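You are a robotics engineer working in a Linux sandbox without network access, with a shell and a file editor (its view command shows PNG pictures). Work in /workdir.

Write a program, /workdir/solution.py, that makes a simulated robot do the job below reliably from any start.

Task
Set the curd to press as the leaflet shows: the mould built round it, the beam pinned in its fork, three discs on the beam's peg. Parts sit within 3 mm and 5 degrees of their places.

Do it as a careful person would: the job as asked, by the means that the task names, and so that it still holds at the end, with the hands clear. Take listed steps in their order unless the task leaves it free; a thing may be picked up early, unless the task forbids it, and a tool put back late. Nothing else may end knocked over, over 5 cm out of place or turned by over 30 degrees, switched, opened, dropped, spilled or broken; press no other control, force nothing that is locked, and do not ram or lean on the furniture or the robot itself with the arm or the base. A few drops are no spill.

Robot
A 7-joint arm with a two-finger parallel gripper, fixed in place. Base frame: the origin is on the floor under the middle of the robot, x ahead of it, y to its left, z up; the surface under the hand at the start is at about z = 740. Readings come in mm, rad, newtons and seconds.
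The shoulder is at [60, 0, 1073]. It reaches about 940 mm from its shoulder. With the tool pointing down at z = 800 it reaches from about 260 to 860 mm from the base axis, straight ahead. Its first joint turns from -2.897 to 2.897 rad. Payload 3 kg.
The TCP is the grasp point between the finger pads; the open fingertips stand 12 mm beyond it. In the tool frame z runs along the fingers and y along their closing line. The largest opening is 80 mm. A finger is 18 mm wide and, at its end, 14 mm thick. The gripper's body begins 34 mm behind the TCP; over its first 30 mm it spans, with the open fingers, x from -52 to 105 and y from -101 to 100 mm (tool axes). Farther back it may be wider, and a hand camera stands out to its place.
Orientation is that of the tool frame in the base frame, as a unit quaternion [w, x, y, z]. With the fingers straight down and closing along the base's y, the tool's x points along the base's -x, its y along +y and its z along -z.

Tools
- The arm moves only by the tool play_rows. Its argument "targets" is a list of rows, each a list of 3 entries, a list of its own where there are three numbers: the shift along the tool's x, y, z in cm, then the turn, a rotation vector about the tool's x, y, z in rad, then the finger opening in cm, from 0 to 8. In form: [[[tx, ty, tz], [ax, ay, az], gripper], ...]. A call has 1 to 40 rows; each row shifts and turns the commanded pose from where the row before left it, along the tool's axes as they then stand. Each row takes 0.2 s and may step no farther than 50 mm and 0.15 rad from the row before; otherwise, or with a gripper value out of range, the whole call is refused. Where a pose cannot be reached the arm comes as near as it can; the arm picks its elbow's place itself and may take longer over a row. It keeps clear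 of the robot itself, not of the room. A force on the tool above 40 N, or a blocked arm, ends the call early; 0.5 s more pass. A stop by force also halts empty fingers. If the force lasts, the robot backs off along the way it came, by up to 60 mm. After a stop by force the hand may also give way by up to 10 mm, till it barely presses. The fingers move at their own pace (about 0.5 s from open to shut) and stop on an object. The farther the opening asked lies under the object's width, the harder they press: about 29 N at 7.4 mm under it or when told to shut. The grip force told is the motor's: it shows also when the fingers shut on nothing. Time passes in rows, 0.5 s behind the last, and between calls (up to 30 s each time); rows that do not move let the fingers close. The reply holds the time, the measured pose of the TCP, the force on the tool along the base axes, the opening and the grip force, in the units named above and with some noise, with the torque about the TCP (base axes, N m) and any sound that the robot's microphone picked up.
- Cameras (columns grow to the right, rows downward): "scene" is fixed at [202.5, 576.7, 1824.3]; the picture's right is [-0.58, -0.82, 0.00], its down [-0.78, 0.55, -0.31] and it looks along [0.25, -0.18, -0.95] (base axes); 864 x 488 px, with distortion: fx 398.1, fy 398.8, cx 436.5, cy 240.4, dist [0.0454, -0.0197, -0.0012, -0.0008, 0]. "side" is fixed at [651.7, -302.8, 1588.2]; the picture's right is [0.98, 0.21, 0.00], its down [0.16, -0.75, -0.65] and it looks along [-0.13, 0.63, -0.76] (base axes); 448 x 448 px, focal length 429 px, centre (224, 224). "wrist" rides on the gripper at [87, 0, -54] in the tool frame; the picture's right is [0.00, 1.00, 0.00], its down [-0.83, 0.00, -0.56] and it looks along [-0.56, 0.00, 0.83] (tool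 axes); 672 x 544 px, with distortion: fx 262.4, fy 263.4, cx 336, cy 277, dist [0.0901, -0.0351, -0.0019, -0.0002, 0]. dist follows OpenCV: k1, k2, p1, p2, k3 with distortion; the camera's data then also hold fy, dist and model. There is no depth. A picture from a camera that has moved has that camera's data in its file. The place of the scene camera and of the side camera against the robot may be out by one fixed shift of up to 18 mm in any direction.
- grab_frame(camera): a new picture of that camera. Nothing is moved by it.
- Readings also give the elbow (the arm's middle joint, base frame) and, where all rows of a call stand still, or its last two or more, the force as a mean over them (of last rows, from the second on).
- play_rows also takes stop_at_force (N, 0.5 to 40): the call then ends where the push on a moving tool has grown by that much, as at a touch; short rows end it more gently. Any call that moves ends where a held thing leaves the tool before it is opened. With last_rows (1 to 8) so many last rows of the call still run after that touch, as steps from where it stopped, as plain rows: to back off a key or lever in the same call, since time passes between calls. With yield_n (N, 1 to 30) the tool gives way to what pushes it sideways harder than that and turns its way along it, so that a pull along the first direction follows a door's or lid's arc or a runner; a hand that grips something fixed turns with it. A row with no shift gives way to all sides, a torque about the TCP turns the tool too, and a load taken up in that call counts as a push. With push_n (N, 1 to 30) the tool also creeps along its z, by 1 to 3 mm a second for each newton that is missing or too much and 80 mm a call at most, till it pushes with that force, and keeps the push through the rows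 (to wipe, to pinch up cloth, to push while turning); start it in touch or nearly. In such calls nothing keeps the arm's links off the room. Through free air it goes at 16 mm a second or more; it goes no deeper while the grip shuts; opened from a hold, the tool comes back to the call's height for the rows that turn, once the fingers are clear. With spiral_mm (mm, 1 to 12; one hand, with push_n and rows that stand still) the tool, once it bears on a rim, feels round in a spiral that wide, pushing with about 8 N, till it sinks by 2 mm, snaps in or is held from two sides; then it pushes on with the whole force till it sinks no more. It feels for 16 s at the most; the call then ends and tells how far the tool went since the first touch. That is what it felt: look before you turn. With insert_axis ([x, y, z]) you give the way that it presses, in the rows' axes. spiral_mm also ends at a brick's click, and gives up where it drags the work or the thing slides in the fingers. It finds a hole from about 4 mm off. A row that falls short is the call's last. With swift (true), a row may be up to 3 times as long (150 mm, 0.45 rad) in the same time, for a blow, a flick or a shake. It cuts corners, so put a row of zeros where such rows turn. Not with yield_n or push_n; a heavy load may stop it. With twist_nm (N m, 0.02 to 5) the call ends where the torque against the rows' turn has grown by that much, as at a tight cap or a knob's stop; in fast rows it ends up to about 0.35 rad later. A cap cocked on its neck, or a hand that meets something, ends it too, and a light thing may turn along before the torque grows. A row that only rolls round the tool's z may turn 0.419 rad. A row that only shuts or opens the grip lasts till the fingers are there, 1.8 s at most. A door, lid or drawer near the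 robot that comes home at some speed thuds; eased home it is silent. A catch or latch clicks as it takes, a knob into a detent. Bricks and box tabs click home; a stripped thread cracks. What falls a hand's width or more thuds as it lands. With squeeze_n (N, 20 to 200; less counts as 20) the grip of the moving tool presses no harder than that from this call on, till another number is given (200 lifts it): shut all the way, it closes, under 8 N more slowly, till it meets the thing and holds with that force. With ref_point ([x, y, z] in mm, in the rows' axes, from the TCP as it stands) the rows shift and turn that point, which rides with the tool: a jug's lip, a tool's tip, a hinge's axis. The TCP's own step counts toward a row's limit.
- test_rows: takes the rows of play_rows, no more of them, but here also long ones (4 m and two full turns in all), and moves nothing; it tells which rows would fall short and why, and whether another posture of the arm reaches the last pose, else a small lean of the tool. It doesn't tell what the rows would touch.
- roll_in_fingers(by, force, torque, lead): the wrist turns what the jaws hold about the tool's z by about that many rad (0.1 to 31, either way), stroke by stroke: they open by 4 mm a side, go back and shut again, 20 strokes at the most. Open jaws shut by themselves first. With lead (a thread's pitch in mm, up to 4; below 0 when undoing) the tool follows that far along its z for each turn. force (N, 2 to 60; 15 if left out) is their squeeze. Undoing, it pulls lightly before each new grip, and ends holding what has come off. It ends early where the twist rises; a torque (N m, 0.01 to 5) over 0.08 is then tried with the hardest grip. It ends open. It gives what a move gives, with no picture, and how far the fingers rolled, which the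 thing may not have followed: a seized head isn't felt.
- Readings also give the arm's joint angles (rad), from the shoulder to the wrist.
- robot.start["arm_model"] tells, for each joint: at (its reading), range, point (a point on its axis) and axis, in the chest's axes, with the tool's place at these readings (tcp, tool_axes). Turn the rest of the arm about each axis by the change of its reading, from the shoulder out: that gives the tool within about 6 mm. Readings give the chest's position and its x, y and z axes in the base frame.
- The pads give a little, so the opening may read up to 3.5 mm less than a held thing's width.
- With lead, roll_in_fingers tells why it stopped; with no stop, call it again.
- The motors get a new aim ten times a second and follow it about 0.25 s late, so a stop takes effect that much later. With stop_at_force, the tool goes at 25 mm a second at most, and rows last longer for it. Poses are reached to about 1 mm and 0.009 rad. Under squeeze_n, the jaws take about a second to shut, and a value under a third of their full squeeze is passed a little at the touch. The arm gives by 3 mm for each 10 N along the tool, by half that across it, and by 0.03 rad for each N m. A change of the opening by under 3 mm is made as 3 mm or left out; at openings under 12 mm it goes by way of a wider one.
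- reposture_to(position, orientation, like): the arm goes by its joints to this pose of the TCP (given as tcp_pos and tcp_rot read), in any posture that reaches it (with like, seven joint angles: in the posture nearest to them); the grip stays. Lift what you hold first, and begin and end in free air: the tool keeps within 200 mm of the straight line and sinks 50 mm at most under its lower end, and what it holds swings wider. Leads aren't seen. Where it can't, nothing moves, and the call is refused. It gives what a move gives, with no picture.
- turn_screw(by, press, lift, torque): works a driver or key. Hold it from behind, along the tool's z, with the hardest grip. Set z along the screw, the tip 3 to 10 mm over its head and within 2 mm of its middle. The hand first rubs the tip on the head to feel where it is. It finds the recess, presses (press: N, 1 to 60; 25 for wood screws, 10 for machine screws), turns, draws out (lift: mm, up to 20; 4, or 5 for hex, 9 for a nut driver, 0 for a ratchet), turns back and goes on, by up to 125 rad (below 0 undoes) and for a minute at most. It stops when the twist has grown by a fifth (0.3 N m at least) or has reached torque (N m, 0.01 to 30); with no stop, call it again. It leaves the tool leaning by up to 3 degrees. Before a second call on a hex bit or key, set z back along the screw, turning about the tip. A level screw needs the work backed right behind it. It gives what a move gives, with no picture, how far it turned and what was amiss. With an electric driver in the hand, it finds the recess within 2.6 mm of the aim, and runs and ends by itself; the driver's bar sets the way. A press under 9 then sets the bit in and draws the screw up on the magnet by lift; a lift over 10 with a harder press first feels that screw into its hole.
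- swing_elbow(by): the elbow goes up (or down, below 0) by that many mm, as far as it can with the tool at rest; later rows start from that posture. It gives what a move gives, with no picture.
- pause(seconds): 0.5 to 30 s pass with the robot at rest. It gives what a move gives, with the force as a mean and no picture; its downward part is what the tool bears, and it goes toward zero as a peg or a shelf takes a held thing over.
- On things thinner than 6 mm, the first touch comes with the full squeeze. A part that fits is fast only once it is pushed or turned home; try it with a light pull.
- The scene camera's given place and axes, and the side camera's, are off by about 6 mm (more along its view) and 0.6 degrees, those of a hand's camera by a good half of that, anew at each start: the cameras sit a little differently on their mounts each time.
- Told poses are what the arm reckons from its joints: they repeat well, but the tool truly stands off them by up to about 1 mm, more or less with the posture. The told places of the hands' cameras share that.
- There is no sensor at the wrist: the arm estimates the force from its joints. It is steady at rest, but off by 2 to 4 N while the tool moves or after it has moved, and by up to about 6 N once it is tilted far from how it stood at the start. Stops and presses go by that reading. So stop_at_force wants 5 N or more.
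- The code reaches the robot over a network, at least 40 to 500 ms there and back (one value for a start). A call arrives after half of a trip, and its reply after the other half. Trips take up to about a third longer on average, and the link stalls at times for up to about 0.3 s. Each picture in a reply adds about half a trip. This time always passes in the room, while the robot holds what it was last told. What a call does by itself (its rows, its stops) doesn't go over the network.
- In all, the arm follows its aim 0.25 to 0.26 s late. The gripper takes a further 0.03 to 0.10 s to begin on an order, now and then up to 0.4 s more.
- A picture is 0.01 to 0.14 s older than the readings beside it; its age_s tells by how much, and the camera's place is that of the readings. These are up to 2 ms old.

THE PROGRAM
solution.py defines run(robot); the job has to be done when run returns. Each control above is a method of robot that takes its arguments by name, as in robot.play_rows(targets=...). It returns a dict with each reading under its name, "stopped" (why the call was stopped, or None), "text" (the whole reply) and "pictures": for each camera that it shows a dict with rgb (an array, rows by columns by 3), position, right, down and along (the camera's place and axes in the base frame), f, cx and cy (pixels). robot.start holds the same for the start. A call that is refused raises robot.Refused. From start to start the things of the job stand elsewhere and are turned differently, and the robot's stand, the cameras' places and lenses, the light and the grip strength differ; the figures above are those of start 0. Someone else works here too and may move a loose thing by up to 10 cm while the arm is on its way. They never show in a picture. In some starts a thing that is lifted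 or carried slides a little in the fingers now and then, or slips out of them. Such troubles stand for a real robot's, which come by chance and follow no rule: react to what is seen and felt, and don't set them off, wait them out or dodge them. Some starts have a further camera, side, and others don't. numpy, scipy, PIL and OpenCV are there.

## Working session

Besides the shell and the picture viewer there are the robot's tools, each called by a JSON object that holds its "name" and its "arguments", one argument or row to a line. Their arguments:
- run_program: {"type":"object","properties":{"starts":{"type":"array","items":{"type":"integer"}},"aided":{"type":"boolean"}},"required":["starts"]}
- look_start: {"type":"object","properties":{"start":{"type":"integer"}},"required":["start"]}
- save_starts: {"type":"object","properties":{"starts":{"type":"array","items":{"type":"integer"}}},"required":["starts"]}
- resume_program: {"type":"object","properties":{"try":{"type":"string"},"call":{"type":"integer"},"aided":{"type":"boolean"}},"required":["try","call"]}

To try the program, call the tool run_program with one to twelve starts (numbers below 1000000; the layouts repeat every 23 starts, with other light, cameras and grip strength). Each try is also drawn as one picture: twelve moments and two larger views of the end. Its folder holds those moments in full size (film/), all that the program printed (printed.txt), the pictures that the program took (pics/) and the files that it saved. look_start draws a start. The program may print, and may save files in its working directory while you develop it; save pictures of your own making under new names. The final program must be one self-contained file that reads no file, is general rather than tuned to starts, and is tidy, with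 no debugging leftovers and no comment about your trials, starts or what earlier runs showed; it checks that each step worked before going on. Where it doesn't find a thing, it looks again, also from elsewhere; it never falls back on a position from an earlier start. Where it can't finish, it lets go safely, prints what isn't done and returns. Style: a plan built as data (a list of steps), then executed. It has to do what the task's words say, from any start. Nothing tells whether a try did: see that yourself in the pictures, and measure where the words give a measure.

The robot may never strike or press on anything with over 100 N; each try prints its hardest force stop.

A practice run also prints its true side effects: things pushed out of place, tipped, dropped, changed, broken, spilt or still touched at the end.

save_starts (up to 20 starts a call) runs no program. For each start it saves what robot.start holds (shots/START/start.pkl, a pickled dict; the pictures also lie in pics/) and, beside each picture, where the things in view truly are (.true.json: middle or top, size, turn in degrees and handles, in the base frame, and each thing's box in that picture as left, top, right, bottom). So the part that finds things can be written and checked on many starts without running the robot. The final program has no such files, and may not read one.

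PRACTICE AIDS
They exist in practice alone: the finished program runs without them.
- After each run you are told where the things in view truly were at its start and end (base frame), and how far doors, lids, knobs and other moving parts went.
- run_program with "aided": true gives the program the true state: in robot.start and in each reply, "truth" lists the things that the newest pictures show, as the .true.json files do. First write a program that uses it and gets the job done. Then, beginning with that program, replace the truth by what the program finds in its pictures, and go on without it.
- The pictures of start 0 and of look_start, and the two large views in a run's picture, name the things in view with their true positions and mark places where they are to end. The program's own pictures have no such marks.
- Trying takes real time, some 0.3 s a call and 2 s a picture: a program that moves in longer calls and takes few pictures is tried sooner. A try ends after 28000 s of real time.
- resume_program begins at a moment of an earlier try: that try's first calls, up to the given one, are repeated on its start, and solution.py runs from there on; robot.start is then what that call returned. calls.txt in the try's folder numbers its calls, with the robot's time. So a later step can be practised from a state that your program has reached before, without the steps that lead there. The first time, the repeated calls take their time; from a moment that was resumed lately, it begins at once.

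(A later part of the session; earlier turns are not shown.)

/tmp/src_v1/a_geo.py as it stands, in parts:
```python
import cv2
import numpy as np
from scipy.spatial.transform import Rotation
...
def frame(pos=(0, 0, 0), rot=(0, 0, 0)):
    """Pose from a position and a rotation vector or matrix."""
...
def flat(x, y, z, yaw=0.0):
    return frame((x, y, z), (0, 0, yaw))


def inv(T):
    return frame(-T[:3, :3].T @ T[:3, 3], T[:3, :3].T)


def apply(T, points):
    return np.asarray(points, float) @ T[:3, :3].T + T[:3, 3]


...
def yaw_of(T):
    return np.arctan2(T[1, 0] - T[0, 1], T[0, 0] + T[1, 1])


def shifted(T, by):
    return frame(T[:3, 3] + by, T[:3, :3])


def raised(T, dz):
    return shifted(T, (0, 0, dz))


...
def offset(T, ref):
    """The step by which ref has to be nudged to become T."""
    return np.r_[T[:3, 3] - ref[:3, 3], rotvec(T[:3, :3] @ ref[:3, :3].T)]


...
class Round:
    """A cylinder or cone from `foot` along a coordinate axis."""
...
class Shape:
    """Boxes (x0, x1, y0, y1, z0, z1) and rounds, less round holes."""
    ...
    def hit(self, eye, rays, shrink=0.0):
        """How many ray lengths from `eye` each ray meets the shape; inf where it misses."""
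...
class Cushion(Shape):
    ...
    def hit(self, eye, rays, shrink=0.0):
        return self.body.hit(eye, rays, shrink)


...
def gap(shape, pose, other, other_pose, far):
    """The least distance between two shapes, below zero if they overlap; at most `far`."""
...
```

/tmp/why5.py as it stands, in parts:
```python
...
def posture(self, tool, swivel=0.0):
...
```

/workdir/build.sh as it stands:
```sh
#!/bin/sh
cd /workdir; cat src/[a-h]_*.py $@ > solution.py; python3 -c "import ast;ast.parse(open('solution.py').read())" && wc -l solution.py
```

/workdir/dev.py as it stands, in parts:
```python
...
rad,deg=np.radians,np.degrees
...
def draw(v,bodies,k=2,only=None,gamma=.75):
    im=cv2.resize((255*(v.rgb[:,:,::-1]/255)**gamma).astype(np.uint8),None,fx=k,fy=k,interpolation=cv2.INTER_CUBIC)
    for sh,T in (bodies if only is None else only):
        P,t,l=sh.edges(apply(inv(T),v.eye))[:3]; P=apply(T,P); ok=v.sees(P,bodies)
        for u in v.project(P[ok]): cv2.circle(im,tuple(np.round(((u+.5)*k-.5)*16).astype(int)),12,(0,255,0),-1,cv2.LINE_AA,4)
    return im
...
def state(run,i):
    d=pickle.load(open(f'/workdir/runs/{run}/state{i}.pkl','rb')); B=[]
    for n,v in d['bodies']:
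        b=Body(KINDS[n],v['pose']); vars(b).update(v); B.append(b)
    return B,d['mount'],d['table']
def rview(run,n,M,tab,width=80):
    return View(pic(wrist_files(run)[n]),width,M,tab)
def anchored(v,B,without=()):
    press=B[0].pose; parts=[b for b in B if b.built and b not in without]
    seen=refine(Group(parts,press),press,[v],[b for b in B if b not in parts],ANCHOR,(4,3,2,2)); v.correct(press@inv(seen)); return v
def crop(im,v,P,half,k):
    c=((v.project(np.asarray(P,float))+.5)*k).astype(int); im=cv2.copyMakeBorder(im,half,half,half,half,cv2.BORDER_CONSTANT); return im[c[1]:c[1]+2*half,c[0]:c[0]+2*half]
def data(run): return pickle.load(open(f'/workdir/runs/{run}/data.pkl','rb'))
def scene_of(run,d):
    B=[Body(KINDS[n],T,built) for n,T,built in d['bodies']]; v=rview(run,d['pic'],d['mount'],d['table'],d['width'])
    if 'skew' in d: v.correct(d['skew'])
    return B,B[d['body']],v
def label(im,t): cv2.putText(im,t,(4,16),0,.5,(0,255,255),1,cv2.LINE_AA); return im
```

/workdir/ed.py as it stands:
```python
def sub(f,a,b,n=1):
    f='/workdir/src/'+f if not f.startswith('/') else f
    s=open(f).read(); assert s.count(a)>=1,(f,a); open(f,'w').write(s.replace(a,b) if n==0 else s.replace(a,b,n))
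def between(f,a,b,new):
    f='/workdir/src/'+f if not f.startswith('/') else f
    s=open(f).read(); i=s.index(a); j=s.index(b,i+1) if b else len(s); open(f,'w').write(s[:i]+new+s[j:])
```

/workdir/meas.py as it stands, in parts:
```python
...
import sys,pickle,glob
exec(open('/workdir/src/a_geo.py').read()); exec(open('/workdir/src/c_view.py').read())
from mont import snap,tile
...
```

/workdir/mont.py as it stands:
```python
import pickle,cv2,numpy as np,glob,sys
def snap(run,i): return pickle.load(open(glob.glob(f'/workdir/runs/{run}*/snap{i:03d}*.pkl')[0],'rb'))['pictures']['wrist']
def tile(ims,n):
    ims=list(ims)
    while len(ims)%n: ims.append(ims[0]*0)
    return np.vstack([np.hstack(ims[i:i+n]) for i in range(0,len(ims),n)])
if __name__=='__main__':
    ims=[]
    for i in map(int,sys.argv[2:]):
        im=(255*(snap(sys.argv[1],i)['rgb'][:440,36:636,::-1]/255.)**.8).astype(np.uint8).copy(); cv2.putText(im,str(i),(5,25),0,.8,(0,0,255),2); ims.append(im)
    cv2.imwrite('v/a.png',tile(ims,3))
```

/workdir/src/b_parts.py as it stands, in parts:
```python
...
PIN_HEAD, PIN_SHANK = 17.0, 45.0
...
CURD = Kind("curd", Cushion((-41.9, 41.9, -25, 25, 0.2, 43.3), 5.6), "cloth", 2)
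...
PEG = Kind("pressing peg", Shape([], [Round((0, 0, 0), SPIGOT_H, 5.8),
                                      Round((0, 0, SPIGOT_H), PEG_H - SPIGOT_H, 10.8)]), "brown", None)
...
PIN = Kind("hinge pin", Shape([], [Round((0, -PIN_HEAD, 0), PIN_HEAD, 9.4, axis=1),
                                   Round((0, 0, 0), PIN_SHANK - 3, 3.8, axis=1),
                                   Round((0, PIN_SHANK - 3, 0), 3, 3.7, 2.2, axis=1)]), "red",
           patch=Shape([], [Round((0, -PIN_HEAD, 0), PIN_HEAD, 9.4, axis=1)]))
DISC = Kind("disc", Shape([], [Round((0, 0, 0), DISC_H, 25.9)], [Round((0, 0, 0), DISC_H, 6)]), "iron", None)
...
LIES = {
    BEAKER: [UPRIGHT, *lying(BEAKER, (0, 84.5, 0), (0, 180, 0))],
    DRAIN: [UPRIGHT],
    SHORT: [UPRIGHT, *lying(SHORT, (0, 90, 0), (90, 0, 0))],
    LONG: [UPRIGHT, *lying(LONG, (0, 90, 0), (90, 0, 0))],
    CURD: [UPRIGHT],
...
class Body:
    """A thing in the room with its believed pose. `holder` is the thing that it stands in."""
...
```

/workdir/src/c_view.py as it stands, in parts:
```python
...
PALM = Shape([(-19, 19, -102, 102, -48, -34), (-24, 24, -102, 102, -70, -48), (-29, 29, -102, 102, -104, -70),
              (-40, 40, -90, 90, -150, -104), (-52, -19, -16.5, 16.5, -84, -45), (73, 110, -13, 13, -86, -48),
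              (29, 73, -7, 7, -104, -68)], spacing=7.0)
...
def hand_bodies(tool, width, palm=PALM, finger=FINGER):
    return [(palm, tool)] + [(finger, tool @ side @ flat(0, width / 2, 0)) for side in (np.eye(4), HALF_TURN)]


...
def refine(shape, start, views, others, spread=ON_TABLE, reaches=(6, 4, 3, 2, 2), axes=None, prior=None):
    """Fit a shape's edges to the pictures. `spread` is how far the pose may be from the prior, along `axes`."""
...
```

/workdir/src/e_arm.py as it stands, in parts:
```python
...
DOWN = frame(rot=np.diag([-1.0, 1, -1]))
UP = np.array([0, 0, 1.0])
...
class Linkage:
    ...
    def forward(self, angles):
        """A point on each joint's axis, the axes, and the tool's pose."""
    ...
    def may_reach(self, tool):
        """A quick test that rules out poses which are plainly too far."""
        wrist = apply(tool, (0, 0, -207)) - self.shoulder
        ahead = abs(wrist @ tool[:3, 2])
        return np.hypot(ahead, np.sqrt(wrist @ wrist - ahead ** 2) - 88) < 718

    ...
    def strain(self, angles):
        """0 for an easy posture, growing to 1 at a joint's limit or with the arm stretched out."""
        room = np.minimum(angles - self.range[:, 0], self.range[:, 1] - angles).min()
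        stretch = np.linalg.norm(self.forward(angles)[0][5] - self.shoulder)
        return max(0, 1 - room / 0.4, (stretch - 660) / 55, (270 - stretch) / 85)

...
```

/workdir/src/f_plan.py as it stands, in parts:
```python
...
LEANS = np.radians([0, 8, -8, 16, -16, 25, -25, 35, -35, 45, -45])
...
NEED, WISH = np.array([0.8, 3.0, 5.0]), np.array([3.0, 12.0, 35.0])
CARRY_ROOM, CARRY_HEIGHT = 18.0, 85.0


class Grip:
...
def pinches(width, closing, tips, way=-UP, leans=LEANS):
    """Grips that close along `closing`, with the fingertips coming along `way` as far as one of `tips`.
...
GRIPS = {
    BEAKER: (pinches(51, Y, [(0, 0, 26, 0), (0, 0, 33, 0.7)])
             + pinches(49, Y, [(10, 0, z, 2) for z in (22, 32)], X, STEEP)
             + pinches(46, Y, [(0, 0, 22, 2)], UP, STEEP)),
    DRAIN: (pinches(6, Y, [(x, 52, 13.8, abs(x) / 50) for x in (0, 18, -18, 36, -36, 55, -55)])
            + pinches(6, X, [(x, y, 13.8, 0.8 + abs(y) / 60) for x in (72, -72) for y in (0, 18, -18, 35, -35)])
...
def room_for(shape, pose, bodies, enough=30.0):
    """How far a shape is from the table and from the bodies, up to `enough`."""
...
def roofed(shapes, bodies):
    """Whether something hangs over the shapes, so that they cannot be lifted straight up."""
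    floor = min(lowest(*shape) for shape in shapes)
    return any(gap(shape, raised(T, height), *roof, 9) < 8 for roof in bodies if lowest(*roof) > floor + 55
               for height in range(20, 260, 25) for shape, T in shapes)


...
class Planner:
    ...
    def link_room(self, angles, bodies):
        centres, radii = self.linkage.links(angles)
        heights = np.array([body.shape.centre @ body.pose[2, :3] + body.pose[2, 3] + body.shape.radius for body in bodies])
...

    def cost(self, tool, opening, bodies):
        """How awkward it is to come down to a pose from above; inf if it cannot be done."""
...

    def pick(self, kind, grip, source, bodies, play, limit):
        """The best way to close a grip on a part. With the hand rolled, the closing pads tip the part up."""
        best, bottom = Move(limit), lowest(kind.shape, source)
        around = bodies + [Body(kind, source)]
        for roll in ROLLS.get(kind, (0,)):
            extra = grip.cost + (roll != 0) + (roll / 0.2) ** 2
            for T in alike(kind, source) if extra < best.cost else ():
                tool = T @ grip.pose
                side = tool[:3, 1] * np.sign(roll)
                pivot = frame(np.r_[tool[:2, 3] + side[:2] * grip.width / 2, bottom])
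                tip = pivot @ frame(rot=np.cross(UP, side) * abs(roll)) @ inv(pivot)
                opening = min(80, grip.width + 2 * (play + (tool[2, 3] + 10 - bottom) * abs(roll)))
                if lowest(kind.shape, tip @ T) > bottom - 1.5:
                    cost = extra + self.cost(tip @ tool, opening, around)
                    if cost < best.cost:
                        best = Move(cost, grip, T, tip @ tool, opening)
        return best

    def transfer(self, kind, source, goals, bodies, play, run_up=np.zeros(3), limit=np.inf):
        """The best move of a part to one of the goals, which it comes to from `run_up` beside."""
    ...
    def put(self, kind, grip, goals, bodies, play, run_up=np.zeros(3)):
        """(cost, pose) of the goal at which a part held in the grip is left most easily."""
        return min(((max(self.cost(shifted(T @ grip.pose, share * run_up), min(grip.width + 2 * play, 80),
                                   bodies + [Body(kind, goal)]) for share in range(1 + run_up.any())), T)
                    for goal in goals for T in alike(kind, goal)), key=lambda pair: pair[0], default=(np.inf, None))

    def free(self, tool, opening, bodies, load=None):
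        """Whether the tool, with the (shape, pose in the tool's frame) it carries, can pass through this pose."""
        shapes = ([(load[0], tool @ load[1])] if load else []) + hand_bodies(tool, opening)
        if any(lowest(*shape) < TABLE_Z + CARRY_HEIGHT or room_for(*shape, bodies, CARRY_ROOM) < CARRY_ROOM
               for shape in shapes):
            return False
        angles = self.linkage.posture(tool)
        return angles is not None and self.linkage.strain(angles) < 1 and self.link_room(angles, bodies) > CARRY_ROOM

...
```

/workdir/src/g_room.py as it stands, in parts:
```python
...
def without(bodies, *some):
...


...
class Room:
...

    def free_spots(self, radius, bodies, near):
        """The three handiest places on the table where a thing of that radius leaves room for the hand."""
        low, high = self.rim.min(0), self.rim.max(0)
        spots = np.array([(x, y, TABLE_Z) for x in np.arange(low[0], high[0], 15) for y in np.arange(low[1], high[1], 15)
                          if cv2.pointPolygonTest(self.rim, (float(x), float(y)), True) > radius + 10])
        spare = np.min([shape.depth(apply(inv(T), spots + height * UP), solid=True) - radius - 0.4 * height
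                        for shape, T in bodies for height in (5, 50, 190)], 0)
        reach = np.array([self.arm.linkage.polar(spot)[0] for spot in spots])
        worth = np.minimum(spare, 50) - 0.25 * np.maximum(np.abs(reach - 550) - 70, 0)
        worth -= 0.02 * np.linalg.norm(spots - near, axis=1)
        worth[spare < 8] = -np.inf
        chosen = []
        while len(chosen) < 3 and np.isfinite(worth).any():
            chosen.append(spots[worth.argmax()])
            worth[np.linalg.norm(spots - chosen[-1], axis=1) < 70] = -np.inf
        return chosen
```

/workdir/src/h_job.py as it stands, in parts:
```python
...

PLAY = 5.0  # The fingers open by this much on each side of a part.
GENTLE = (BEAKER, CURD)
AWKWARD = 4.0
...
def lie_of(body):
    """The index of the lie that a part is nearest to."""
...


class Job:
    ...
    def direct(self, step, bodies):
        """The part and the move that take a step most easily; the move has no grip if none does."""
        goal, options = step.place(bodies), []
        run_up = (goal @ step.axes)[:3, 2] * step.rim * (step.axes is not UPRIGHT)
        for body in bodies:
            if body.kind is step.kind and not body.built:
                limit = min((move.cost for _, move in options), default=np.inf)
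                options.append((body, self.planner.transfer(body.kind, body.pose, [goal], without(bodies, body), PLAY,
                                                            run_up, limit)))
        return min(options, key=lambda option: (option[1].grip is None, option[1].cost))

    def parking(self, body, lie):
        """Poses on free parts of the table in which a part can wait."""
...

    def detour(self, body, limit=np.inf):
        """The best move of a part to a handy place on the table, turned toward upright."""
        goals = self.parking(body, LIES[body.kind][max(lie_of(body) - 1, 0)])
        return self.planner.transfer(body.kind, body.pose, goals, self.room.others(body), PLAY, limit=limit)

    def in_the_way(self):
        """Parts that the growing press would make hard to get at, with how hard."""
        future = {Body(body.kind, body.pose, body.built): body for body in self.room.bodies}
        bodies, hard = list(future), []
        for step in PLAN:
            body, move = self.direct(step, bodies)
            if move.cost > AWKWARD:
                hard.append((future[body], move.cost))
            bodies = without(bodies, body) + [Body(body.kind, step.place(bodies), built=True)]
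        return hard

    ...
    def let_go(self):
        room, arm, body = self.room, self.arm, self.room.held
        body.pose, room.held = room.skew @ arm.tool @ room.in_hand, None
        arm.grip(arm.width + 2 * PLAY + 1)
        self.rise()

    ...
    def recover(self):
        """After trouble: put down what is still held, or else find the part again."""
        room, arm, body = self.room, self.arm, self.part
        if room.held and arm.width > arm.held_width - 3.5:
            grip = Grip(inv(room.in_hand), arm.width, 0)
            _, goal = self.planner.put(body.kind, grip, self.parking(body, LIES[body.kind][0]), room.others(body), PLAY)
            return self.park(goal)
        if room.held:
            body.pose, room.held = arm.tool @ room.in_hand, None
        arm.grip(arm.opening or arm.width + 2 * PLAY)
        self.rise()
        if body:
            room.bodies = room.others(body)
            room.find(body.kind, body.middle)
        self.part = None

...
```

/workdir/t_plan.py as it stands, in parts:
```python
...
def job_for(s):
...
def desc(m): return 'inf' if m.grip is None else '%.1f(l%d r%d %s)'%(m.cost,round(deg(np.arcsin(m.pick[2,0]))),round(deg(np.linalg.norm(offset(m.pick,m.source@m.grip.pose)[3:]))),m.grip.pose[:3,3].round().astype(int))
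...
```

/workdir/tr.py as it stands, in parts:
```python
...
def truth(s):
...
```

```bash
cd /workdir && ./build.sh && for r in runs/01[78]_*; do echo $r; awk '/^STEP/{s=$2} /check_hand/{gsub(/[()|]/,""); m=sqrt($4*$4+$5*$5+$6*$6); a=sqrt($7*$7+$8*$8+$9*$9); if(m>1.3||a>1.5||$2<0.45) printf "  s%s ev%s (%s %s %s | %s %s %s)", s,$2,$4,$5,$6,$7,$8,$9} END{print ""}' $r/log.txt; done | cut -c1-420; ls runs/018_start12 runs/019_start2; cat /tmp/drop.py
```

```text
1611 solution.py
runs/017_start1
  s7 ev0.37 (-0.3 -0.0 -0.2 | -0.0 0.0 0.0)  s7 ev0.35 (0.0 -0.1 0.0 | 0.0 0.0 -0.0)  s7 ev0.34 (0.9 0.1 0.5 | 0.0 3.4 -0.0)  s7 ev0.34 (0.1 0.0 0.0 | 0.0 -0.0 -0.0)  s7 ev0.37 (-1.6 -0.0 1.0 | -0.0 4.8 0.0)  s7 ev0.58 (7.2 -0.2 -1.7 | -0.0 7.5 0.0)
runs/017_start14
  s7 ev0.32 (0.3 -0.1 0.3 | -0.0 -0.0 0.0)  s8 ev0.23 (0.1 -0.0 0.1 | 0.0 -0.0 -0.0)  s10 ev0.36 (0.0 -0.2 0.1 | 0.0 0.0 0.0)  s12 ev0.16 (0.0 -0.1 -0.1 | -0.0 -0.0 0.0)
runs/017_start4
  s0 ev0.35 (0.0 -0.2 -0.3 | -0.0 0.0 0.0)  s8 ev0.00 (0.3 0.0 0.2 | -0.0 0.0 0.0)  s8 ev0.00 (0.2 0.0 0.2 | 0.0 0.0 -0.0)  s10 ev0.36 (0.0 0.0 0.1 | -0.0 0.0 -0.0)  s11 ev0.33 (0.3 -0.1 0.4 | 0.0 -0.0 0.0)
runs/017_start9
  s0 ev0.30 (0.0 0.2 -0.2 | 0.0 0.0 -0.0)  s1 ev0.45 (1.1 0.2 2.7 | -0.1 0.9 0.1)  s2 ev0.88 (1.8 -0.1 -0.5 | 0.0 1.1 -0.1)  s5 ev0.39 (-1.6 -0.1 3.6 | -0.0 -5.4 -0.1)  s5 ev0.65 (0.5 0.1 -1.0 | 0.0 -8.5 0.0)  s5 ev0.67 (0.5 -0.0 -0.6 | -0.0 -2.9 0.0)
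runs/018_start12
  s0 ev0.74 (2.4 -0.0 0.1 | -0.0 2.2 0.0)  s1 ev0.40 (-0.4 0.0 -0.2 | 0.0 -0.0 0.1)  s4 ev0.24 (6.6 -0.1 -0.8 | -0.0 13.7 -0.0)  s4 ev0.35 (8.6 -0.1 -0.9 | -0.0 15.4 0.0)  s4 ev0.51 (-10.2 0.0 4.7 | 0.0 -18.7 -0.0)  s4 ev0.33 (-10.1 -0.0 2.7 | -0.0 -15.8 0.0)  s4 ev0.41 (-0.9 0.0 5.3 | -0.0 -6.4 0.0)  s4 ev0.27 (0.0 -0.0 -0.0 | -0.0 -0.0 0.0)  s4 ev0.27 (12.2 -0.0 2.9 | -0.0 16.9 0.0)  s4 ev0.35 (1.5 0.1 4.0 | 0.0 1.
runs/018_start13
  s1 ev0.43 (0.1 0.2 0.3 | -0.0 -0.1 -0.0)  s8 ev0.20 (0.0 -0.1 -0.0 | -0.0 0.0 0.0)  s9 ev0.89 (-0.5 0.1 1.8 | 0.0 -0.2 -0.1)  s9 ev0.80 (-1.5 0.3 0.7 | 0.0 -0.5 -0.0)  s10 ev0.71 (-0.4 0.2 1.4 | -0.0 3.4 -0.0)
runs/018_start15
  s0 ev0.22 (0.1 0.1 0.1 | -0.0 -0.0 -0.0)  s5 ev0.75 (1.1 -0.2 2.4 | -0.1 1.9 -0.0)  s5 ev0.75 (-2.0 -0.0 -0.7 | -0.0 -1.6 -0.0)
runs/018_start19
  s0 ev0.14 (0.2 -0.1 0.0 | -0.0 -0.0 -0.0)  s4 ev0.86 (4.0 0.2 -0.4 | 0.0 1.3 0.0)  s4 ev0.81 (-4.1 -0.4 0.8 | -0.0 -1.7 -0.0)  s6 ev0.85 (2.4 0.1 -0.1 | 0.0 0.2 -0.1)  s8 ev0.88 (1.0 0.1 -0.1 | 0.0 -1.7 -0.0)  s9 ev0.98 (-0.8 0.1 1.6 | 0.0 -0.7 -0.0)  s11 ev0.31 (0.2 -0.2 0.3 | -0.0 -0.0 -0.0)  s12 ev0.22 (0.2 -0.2 0.2 | 0.0 -0.0 0.0)  s12 ev0.31 (0.1 -0.2 0.1 | -0.0 -0.0 -0.0)  s13 ev0.43 (0.3 -0.1 0.4 | -0.0 0.0 
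runs/018_start20
  s2 ev0.91 (3.3 -0.1 1.1 | -0.0 4.2 -0.0)  s9 ev0.67 (-1.5 -0.0 1.4 | -0.0 -0.6 0.0)  s11 ev0.29 (-0.0 0.1 -0.2 | -0.0 -0.0 -0.0)
runs/018_start9
  s0 ev0.44 (0.4 0.0 0.2 | 0.0 -0.0 -0.0)  s1 ev0.49 (3.1 -0.0 4.4 | -0.0 4.6 -0.0)  s1 ev0.59 (-1.0 0.1 -4.0 | -0.0 -4.5 -0.0)  s2 ev0.58 (-20.3 -0.1 2.4 | -0.0 -16.1 -0.0)  s2 ev0.79 (7.1 -0.0 8.4 | 0.0 10.5 -0.0)  s2 ev0.91 (1.0 -0.0 4.9 | -0.0 3.6 0.0)
runs/018_start12:
calls.txt
data.pkl
film
film.png
log.txt
pics
printed.txt
solution.py
state-1.pkl
state0.pkl
state1.pkl
state10.pkl
state11.pkl
state12.pkl
state13.pkl
state2.pkl
state3.pkl
state4.pkl
state5.pkl
state6.pkl
state7.pkl
state8.pkl
state9.pkl

runs/019_start2:
calls.txt
data.pkl
film
film.png
log.txt
pics
printed.txt
solution.py
state-1.pkl
def run(robot):
    job = Job(Proxy(robot, robot.start)); JOB.append(job); R, arm = job.room, job.arm
    R.survey(); dump(job, 'state-1.pkl'); rng = np.random.default_rng(int(abs(robot.start['tcp_pos'][0]) * 10))
    order = [BEAKER, PEG, PIN, LID, CURD, SHORT, SHORT, LONG, LONG, DRAIN, BEAM]
    for kind in order:
        try:
            body = [b for b in R.bodies if b.kind is kind][0]
            move = Move()
            for grip in sorted(GRIPS[kind], key=lambda g: g.cost):
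                m = job.planner.pick(kind, grip, body.pose, R.others(body), PLAY, move.cost - 0.05)
                if m.grip: move = m
            if not move.grip: log('no grip', kind.name); continue
            job.take(body, move)
            R.look(); note('ref', job, body)
            h = rng.uniform(40, 110); arm.move(raised(arm.aim, h), within=3.)
            R.held = None; arm.opening, arm.held_width = min(80, arm.width + 14), 0
            arm.play([raised(arm.aim, 15), raised(arm.aim, 30), raised(arm.aim, 30)]); arm.grip(80); job.rise()
            note('before', job, body); first = R.robot.pics + 1; R.bodies.remove(body); truths = []
            point = np.r_[arm.tool[:2, 3], TABLE_Z + 20]
            for turn in (2.9, 1.5, 0, -1.3):
                R.look_at(point, (turn,), 290, (0.5, 0.3, 0.7, 0.1, -0.25)); truths += R.robot.truth
            DATA[-1].update(what='drop', pics=list(range(first, R.robot.pics + 1)), truth=truths, h=h, point=point); pickle.dump(DATA, open('data.pkl', 'wb'))
            log('DROP', kind.name, h)
        except Trouble as e:
            log('trouble', e); R.held = None; arm.grip(max(arm.opening, arm.width + 10)); job.rise()
    print('ok')
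```

```bash
cd /workdir && cat > /tmp/h1.py <<'EOF'
import sys; sys.path.insert(0,'/workdir')
from dev import *
ims=[]
for run,step,ks in (('018_start19',4,(0,1)),('018_start15',5,(0,1)),('017_start9',5,(0,2)),('018_start20',2,(0,1)),('018_start9',2,(0,2)),('018_start12',4,(0,1))):
    D=[d for d in data(run) if d['what']=='hand' and d['step']==step]
    for k in ks:
        d=D[min(k,len(D)-1)]; B,b,v=scene_of(run,d); im=draw(v,B,1,[b])[130:470,136:536]; ims.append(label(im.copy(),f'{run} {step} {k}'))
cv2.imwrite('v/a.png',tile(ims,4))
EOF
rm -f v/a.png; ./py /tmp/h1.py
```

```text
Traceback (most recent call last):
  File "/tmp/h1.py", line 5, in <module>
    D=[d for d in data(run) if d['what']=='hand' and d['step']==step]
                  ~~~~^^^^^
  File "/workdir/dev.py", line 47, in data
    def data(run): return pickle.load(open(f'/workdir/runs/{run}/data.pkl','rb'))
                                      ~~~~^^^^^^^^^^^^^^^^^^^^^^^^^^^^^^^^^^^^^^
FileNotFoundError: [Errno 2] No such file or directory: '/workdir/runs/017_start9/data.pkl'
```

View /workdir/v/a.png

```text
The path /workdir/v/a.png does not exist. Please provide a valid path.
```

```bash
cd /workdir && sed -i "s/('017_start9',5,(0,2))/('018_start13',10,(0,1))/" /tmp/h1.py; rm -f v/a.png; ./py /tmp/h1.py
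```

```text
(no output)
```

View /workdir/v/a.png

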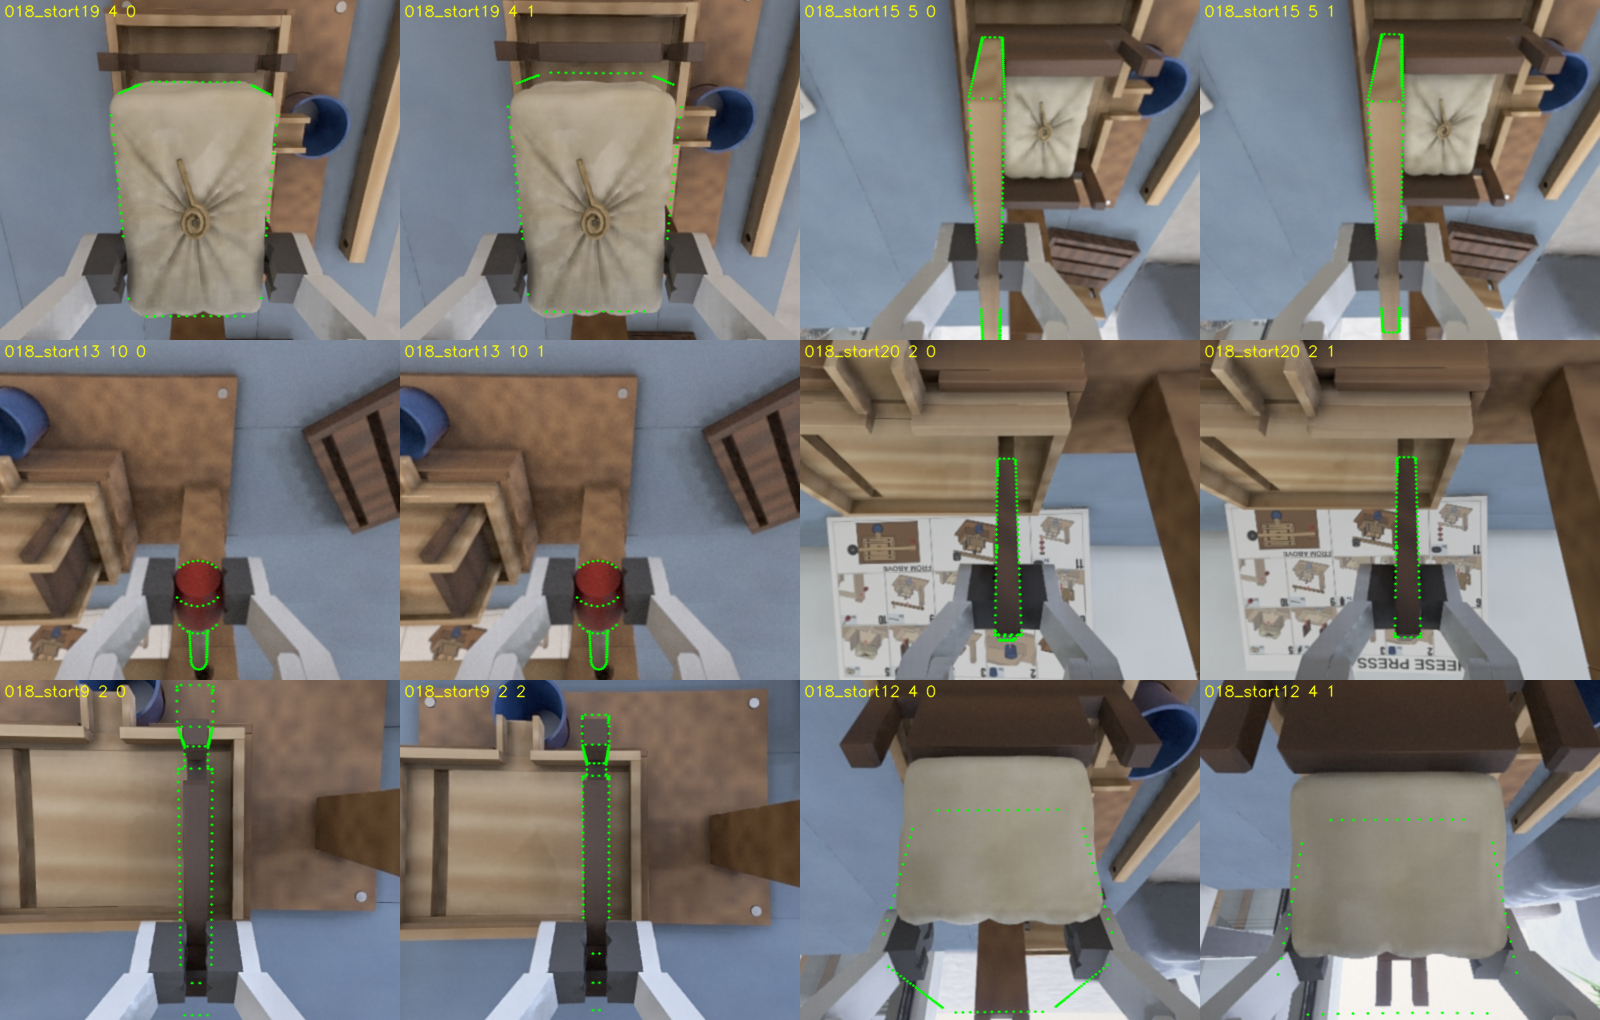

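```bash
cd /workdir && cp -r src /tmp/src_before_ctx && cat > /tmp/e1.py <<'EOF'
import sys; sys.path.insert(0,'/workdir')
from ed import *
# PLAY becomes a planner constant
sub('h_job.py','PLAY = 5.0  # The fingers open by this much on each side of a part.\n','')
sub('f_plan.py','CARRY_ROOM, CARRY_HEIGHT = 18.0, 85.0\n','CARRY_ROOM, CARRY_HEIGHT = 18.0, 85.0\nPLAY = 5.0  # The fingers open by this much on each side of a part.\n')
sub('f_plan.py','bodies, play, ','bodies, ',0)
sub('f_plan.py','2 * (play +','2 * (PLAY +')
sub('f_plan.py','2 * play','2 * PLAY')
sub('h_job.py','''without(bodies, body), PLAY,
                                                            run_up, limit)))''','''without(bodies, body),
                                                            run_up, limit)))''')
sub('h_job.py','room.others(body), PLAY)','room.others(body))')
sub('f_plan.py','''    def free(self, tool''','''    def touches(self, body, bodies):
        """(cost, tool pose) of the ways to set the shut fingertips on top of a part, the best first."""
        eye, top = body.middle + 1000 * UP, max(apply(body.pose, body.shape.points), key=lambda point: point[2])
        back, size = inv(body.pose), np.ptp(body.shape.bounds, axis=0)
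        rays = apply(body.pose, body.shape.centre + 0.3 * size * (np.indices((3, 3, 1)).reshape(3, -1).T - (1, 1, 0))) - eye
        lengths = body.shape.hit(apply(back, eye), rays @ body.pose[:3, :3])
        options = []
        for spot in [top] + [eye + length * ray for length, ray in zip(lengths, rays) if np.isfinite(length)]:
            for heading in np.linspace(0, 2 * np.pi, 16, endpoint=False):
                for grip in pinches(0, Y, [(0, 0, 1.5, np.linalg.norm((spot - eye)[:2]) / 20)])[:len(LEANS)]:
                    tool = flat(*spot, heading) @ grip.pose
                    options.append((grip.cost + self.cost(tool, 0, bodies + [body]), tool))
        return sorted((option for option in options if np.isfinite(option[0])), key=lambda option: option[0])

    def drag(self, body, bodies, allowed):
        """The tool pose and shift with which the fingertips slide a part to an allowed place where it can be gripped."""
        touches, best = self.touches(body, bodies), (np.inf, None, None)
        for heading in yaw_of(bodies[0].pose) + np.linspace(0, 2 * np.pi, 16, endpoint=False):
            going = touches[:150]
            for length in range(10, 170, 10):
                shift = length * flat(0, 0, 0, heading)[:3, 0]
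                pose = shifted(body.pose, shift)
                if min(gap(body.shape, raised(pose, 2), *other, 1) for other in bodies) < 0 or not allowed(pose):
                    break
                if length % 30 == 0:
                    going = list(dropwhile(lambda touch: np.isinf(self.cost(shifted(touch[1], shift), 0, bodies)), going))
                    if not going:
                        break
                    effort = 0.3 * going[0][0] + length / 100
                    for grip in GRIPS[body.kind]:
                        move = self.pick(body.kind, grip, pose, bodies, best[0] - effort - 0.05)
                        if move.grip and not roofed([(body.shape, pose)], bodies):
                            best = (move.cost + effort, going[0][1], shift)
        return best[1:]

    def free(self, tool''')
sub('a_geo.py','import cv2\n','from itertools import dropwhile, islice\n\nimport cv2\n')
between('h_job.py','    def detour(','    def in_the_way','''    def detour(self, body, limit=np.inf):
        """The best move of a part to a handy place on the table: turned toward upright, or ready for that turn."""
        kind, others, lie = body.kind, self.room.others(body), lie_of(body)
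        turned = self.parking(body, LIES[kind][max(lie - 1, 0)])
        move = self.planner.transfer(kind, body.pose, turned, others, limit=limit)
        if move.grip or lie == 0:
            return move
        ready = (T for T in self.parking(body, LIES[kind][lie]) if self.planner.transfer(kind, T, turned, others).grip)
        return self.planner.transfer(kind, body.pose, list(islice(ready, 3)), others, limit=limit)

''')
sub('g_room.py','''    def free_spots(''','''    def on_table(self, point, margin):
        return cv2.pointPolygonTest(self.rim, (float(point[0]), float(point[1])), True) > margin

    def free_spots(''')
sub('g_room.py','if cv2.pointPolygonTest(self.rim, (float(x), float(y)), True) > radius + 10])','if self.on_table((x, y), radius + 10)])')
EOF
./py /tmp/e1.py && grep -n "PLAY\|play" src/f_plan.py src/h_job.py | head -20; cat > /tmp/t1.py <<'EOF'
import sys; sys.path.insert(0,'/workdir')
from t_plan import *
for s,kind in ((5,DISC),(10,CURD),(16,PEG)):
    J=job_for(s); R=J.room; P=J.planner; t0=time.time()
    b=max((b for b in R.bodies if b.kind is kind),key=lambda b:apply(inv(R.bodies[0].pose),b.middle)[1])
    m=J.detour(b); print(s,'detour',desc(m),'%.0fs'%(time.time()-t0)); t0=time.time()
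    if m.grip:
        b.pose=m.goal; m=J.detour(b); print(' next',desc(m),lie_of(Body(kind,m.goal)),'%.0fs'%(time.time()-t0)); continue
    tool,shift=P.drag(b,R.others(b),lambda T:R.on_table(T[:3,3],30)); print(' drag %.0fs'%(time.time()-t0))
    if tool is None: continue
    B=inv(R.bodies[0].pose); print(apply(B,b.middle).round(),(B@tool).round(2),B[:3,:3]@shift,P.cost(tool,0,R.bodies))
    b.pose=shifted(b.pose,shift); m=J.detour(b); print(' then',desc(m))
EOF
./py /tmp/t1.py
```

```text
src/f_plan.py:9:PLAY = 5.0  # The fingers open by this much on each side of a part.
src/f_plan.py:138:                opening = min(80, grip.width + 2 * (PLAY + (tool[2, 3] + 10 - bottom) * abs(roll)))
src/f_plan.py:158:        return min(((max(self.cost(shifted(T @ grip.pose, share * run_up), min(grip.width + 2 * PLAY, 80),
src/h_job.py:220:        arm.grip(arm.width + 2 * PLAY + 1)
src/h_job.py:278:        arm.grip(arm.opening or arm.width + 2 * PLAY)
5 detour inf 1s
 drag 1s
10 detour inf 1s
 drag 18s
[-108.  139.   22.] [[ -0.84   0.38  -0.39 -65.96]
 [  0.35   0.92   0.16 117.44]
 [  0.42   0.    -0.91  59.69]
 [  0.     0.     0.     1.  ]] [60.  0.  0.] 1.4051638926510202
 then 5.6(l16 r0 [-10   0  43])
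16 detour inf 10s
 drag 9s
[146. -39.  11.] [[ -0.99   0.    -0.14 146.34]
 [  0.     1.     0.   -38.98]
 [  0.14   0.    -0.99  36.31]
 [  0.     0.     0.     1.  ]] [60.  0.  0.] 0.2125971559111019
 then 2.5(l0 r0 [-4  0 26])
```

```bash
cd /workdir && cat > /tmp/t2.py <<'EOF'
import sys; sys.path.insert(0,'/workdir')
from t_plan import *
def parts(P,tool,opening,bodies):
    r=[room_for(s,T,bodies,30) for s,T in hand_bodies(tool,opening)]
    a=P.linkage.posture(tool)
    if a is None: return r+[-99,9,0]
    return r+[P.link_room(a,bodies),P.linkage.strain(a),np.linalg.norm(P.linkage.forward(a)[0][5]-P.linkage.shoulder)]
J=job_for(5); R=J.room; P=J.planner; B=R.bodies[0].pose
b=max((b for b in R.bodies if b.kind is DISC),key=lambda b:apply(inv(B),b.middle)[1])
print(len(P.touches(b,R.others(b))))
out=[]
for a in range(0,360,45):
  spot=b.middle+6*UP+22*(B@flat(0,0,0,rad(a)))[:3,0]
  for h in range(0,360,15):
    for g in pinches(0,Y,[(0,0,1.5,0)],leans=rad(np.arange(-45,46,5)))[:19]:
        tool=flat(*spot,yaw_of(B)+rad(h))@g.pose
        if not P.linkage.may_reach(tool) or room_for(PALM,tool,R.bodies,5)<0: continue
        r=parts(P,tool,0,R.bodies); out.append((round(min(r[0]-3,r[3]-5,(1-r[4])*55),1),a,h,round(deg(np.arcsin(g.pose[2,0]))),np.round(r,1),(inv(B)@tool)[:3,2].round(2)))
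for o in sorted(out,key=lambda o:-o[0])[:12]: print(*o)
EOF
./py /tmp/t2.py
```

```text
0
-14.0 315 90 5 [  4.3   1.5   1.5  -9.    0.9 709.8] [-0.   -0.09 -1.  ]
-14.0 315 270 -5 [  4.3   1.5   1.5  -9.    0.9 709.7] [-0.   -0.09 -1.  ]
-16.0 0 270 15 [  0.6   1.5   1.5 -11.    0.  662.3] [ 0.    0.26 -0.97]
-17.0 0 270 0 [  8.1   1.5   1.5 -12.    0.9 707.6] [ 0.  0. -1.]
-17.0 0 285 0 [  4.    1.5   1.5 -12.    0.9 707.6] [ 0.  0. -1.]
-17.1 0 90 0 [ 16.2   1.5   1.5 -12.1   0.9 707.7] [ 0.  0. -1.]
-17.1 0 105 0 [  4.    1.5   1.5 -12.1   0.9 707.7] [ 0.  0. -1.]
-18.6 225 90 5 [  4.3   1.5   1.5 -13.6   1.  712.7] [-0.   -0.09 -1.  ]
-18.6 225 270 -5 [  4.3   1.5   1.5 -13.6   1.  712.6] [-0.   -0.09 -1.  ]
-19.2 0 105 -5 [  0.9   1.5   1.6 -14.2   0.6 690.9] [-0.02  0.08 -1.  ]
-19.2 0 285 5 [  0.9   1.6   1.5 -14.2   0.6 690.9] [-0.02  0.08 -1.  ]
-19.5 45 300 5 [  3.3   1.5   1.5 -14.5   0.9 708.6] [-0.04  0.08 -1.  ]
```

```bash
cd /workdir && cat > /tmp/e1.py <<'EOF'
import sys; sys.path.insert(0,'/workdir')
from ed import *
between('f_plan.py','    def touches(','    def drag(','''    def touches(self, body, bodies):
        """(cost, tool pose) of the ways to set the shut fingertips on top of a part, the best first."""
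        eye, size = body.middle + 1000 * UP, np.ptp(body.shape.bounds, axis=0)
        grid = np.indices((3, 3, 1)).reshape(3, -1).T - (1, 1, 0)
        rays = apply(body.pose, body.shape.centre + 0.3 * size * grid) - eye
        lengths = body.shape.hit(apply(inv(body.pose), eye), rays @ body.pose[:3, :3])
        spots = [eye + length * ray for length, ray in zip(lengths, rays) if np.isfinite(length)]
        spots.append(max(apply(body.pose, body.shape.points), key=lambda point: point[2]))
        options = []
        for heading, lean, roll in product(COMPASS, (0, -0.25, 0.25, 0.5, 0.75), (0, 0.17, -0.17, 0.33, -0.33)):
            axes = flat(0, 0, 0, yaw_of(bodies[0].pose) + heading) @ frame(rot=(roll, -lean, 0)) @ DOWN
            tip = apply(axes, FINGERTIPS * np.sign(-axes[2, :3].round(3)))
            for spot in spots:
                tool = shifted(axes, spot - tip + 1.5 * UP)
                effort = lean ** 2 + 4 * roll ** 2 + np.linalg.norm((spot - eye)[:2]) / 20
                options.append((effort + self.cost(tool, 0, bodies + [body]), tool))
        return sorted((option for option in options if np.isfinite(option[0])), key=lambda option: option[0])

''')
sub('f_plan.py','np.linspace(0, 2 * np.pi, 16, endpoint=False):\n            going','COMPASS:\n            going')
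sub('f_plan.py','STEEP = ','COMPASS = np.linspace(0, 2 * np.pi, 16, endpoint=False)\nFINGERTIPS = np.array([9.5, 14.5, 12.0])\nSTEEP = ')
sub('a_geo.py','islice\n','islice, product\n')
EOF
./py /tmp/e1.py && ./py /tmp/t1.py
```

```text
5 detour inf 1s
 drag 4s
[-59.  98.   6.] [[ -0.    -0.95  -0.32 -68.98]
 [ -1.     0.     0.    97.61]
 [  0.     0.32  -0.95  29.55]
 [  0.     0.     0.     1.  ]] [90.  0.  0.] 3.5573737219046526
 then 2.7(l0 r0 [ 0  0 17])
10 detour inf 1s
 drag 13s
[-108.  139.   22.] [[ -0.04  -0.95  -0.32 -75.44]
 [ -0.97  -0.04   0.24 123.14]
 [ -0.24   0.32  -0.92  62.74]
 [  0.     0.     0.     1.  ]] [60.  0.  0.] 2.21364993678169
 then 5.6(l16 r0 [-10   0  43])
16 detour inf 11s
 drag 13s
[146. -39.  11.] [[  0.02  -0.99  -0.17 134.26]
 [ -0.97   0.02  -0.25 -44.92]
 [  0.25   0.17  -0.95  39.32]
 [  0.     0.     0.     1.  ]] [60.  0.  0.] 0.47514841323401646
 then 2.5(l0 r0 [-4  0 26])
```

```bash
cd /workdir && cat > /tmp/h2.py <<'EOF'
import sys; sys.path.insert(0,'/workdir')
from dev import *
new=Shape([], [Round((0, -PIN_HEAD, 0), 1.3, 7.9, 9.4, axis=1), Round((0, 1.3-PIN_HEAD, 0), PIN_HEAD-2.6, 9.4, axis=1), Round((0,-1.3,0),1.3,9.4,7.9,axis=1), Round((0, 0, 0), PIN_SHANK - 3, 3.8, axis=1), Round((0, PIN_SHANK - 3, 0), 3, 3.7, 2.2, axis=1)])
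print(sorted(set(new.line)))
ims=[]
for run in ('018_start13','018_start15','018_start19','018_start20'):
    d=[d for d in data(run) if d['what']=='hand' and d['step']==10][0]; B,b,v=scene_of(run,d)
    c=apply(b.pose,(0,0,0))
    ims.append(crop(draw(v,B,4,[]),v,c,220,4))
    T=refine(new,b.pose,[v],without(B,b),(5,.5,5,.004,.15,.004),(4,3,2,2),v.tool); print(offset(inv(v.tool)@T,inv(v.tool)@b.pose).round(2))
    ims.append(crop(draw(v,[(new,b.pose)],4),v,c,220,4))
cv2.imwrite('v/a.png',tile(ims,4))
EOF
rm -f v/a.png; ./py /tmp/h2.py
```

```text
[np.int64(1), np.int64(2), np.int64(3), np.int64(4), np.int64(6), np.int64(7), np.int64(9)]
[ 3.21  0.36 -1.19 -0.    0.01 -0.  ]
[ 3.4  -0.1  -1.08  0.    0.01  0.  ]
[ 3.93  0.18 -1.39 -0.    0.01 -0.  ]
[ 2.67  0.03 -1.12 -0.    0.02 -0.  ]
```

View /workdir/v/a.png

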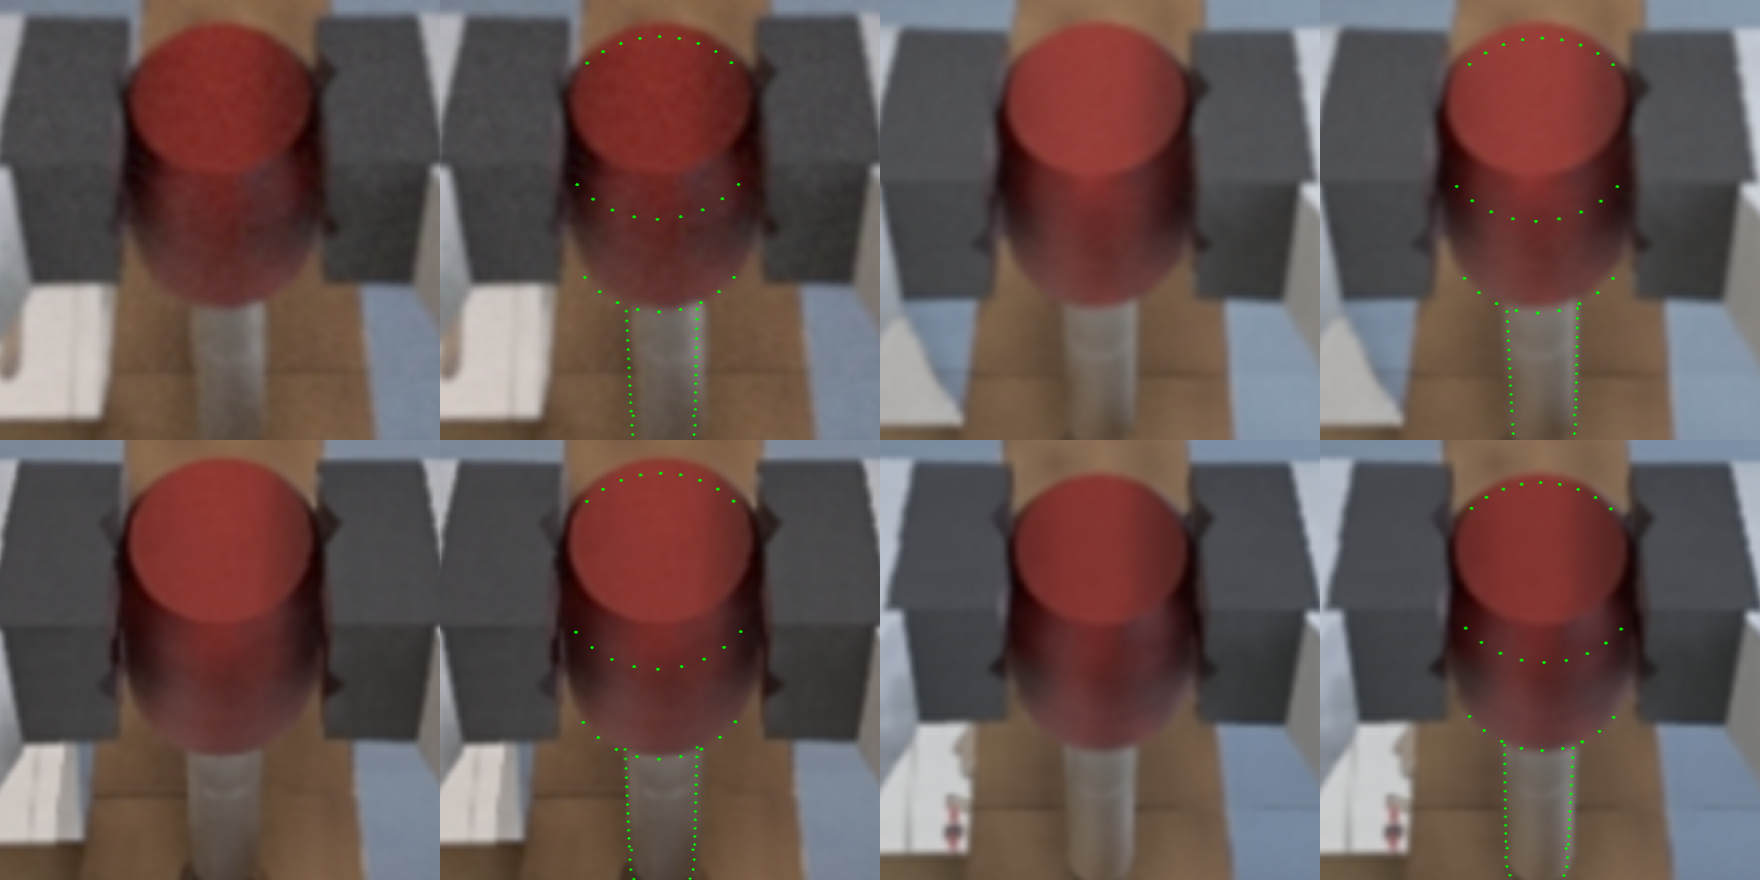

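```bash
cd /workdir && cat > /tmp/h3.py <<'EOF'
import sys; sys.path.insert(0,'/workdir')
from dev import *
ims=[]
for run in ('018_start15','018_start19'):
    d=[d for d in data(run) if d['what']=='inspect' and d['step']==10][0]; B,b,v=scene_of(run,d)
    for k in (1,2,3):
        v=rview(run,d['pic']+k,d['mount'],d['table']); anchored(v,B,[b]); c=apply(d['goal'],(0,-8,0))
        im=draw(v,[(b.shape,d['goal'])],10); ims.append(crop(im,v,c,220,10))
    d=[d for d in data(run) if d['what']=='hand' and d['step']==10][0]; B2,_,_=state(run,10); p=[x for x in B2 if x.kind is PIN][0]
    v=rview(run,d['pic']-1,d['mount'],d['table'],29); T=refine(p.shape,p.pose,[v],[]); ims.append(crop(draw(v,[(p.shape,T)],6),v,apply(T,(0,0,0)),220,6))
cv2.imwrite('v/a.png',tile(ims,4))
EOF
rm -f v/a.png; ./py /tmp/h3.py; ./py -c "
from tr import *
print([t for t in truth(5) if t['name']=='hinge pin'])"
```

```text
[{'name': 'hinge pin', 'centre': [731.0, 247.0, 762.0], 'size': [19.0, 19.0, 64.0], 'yaw': -45.0, 'tilt': 90, 'foot_top_z': [752.0, 771.0], 'box': [616, 298, 639, 332]}]
```

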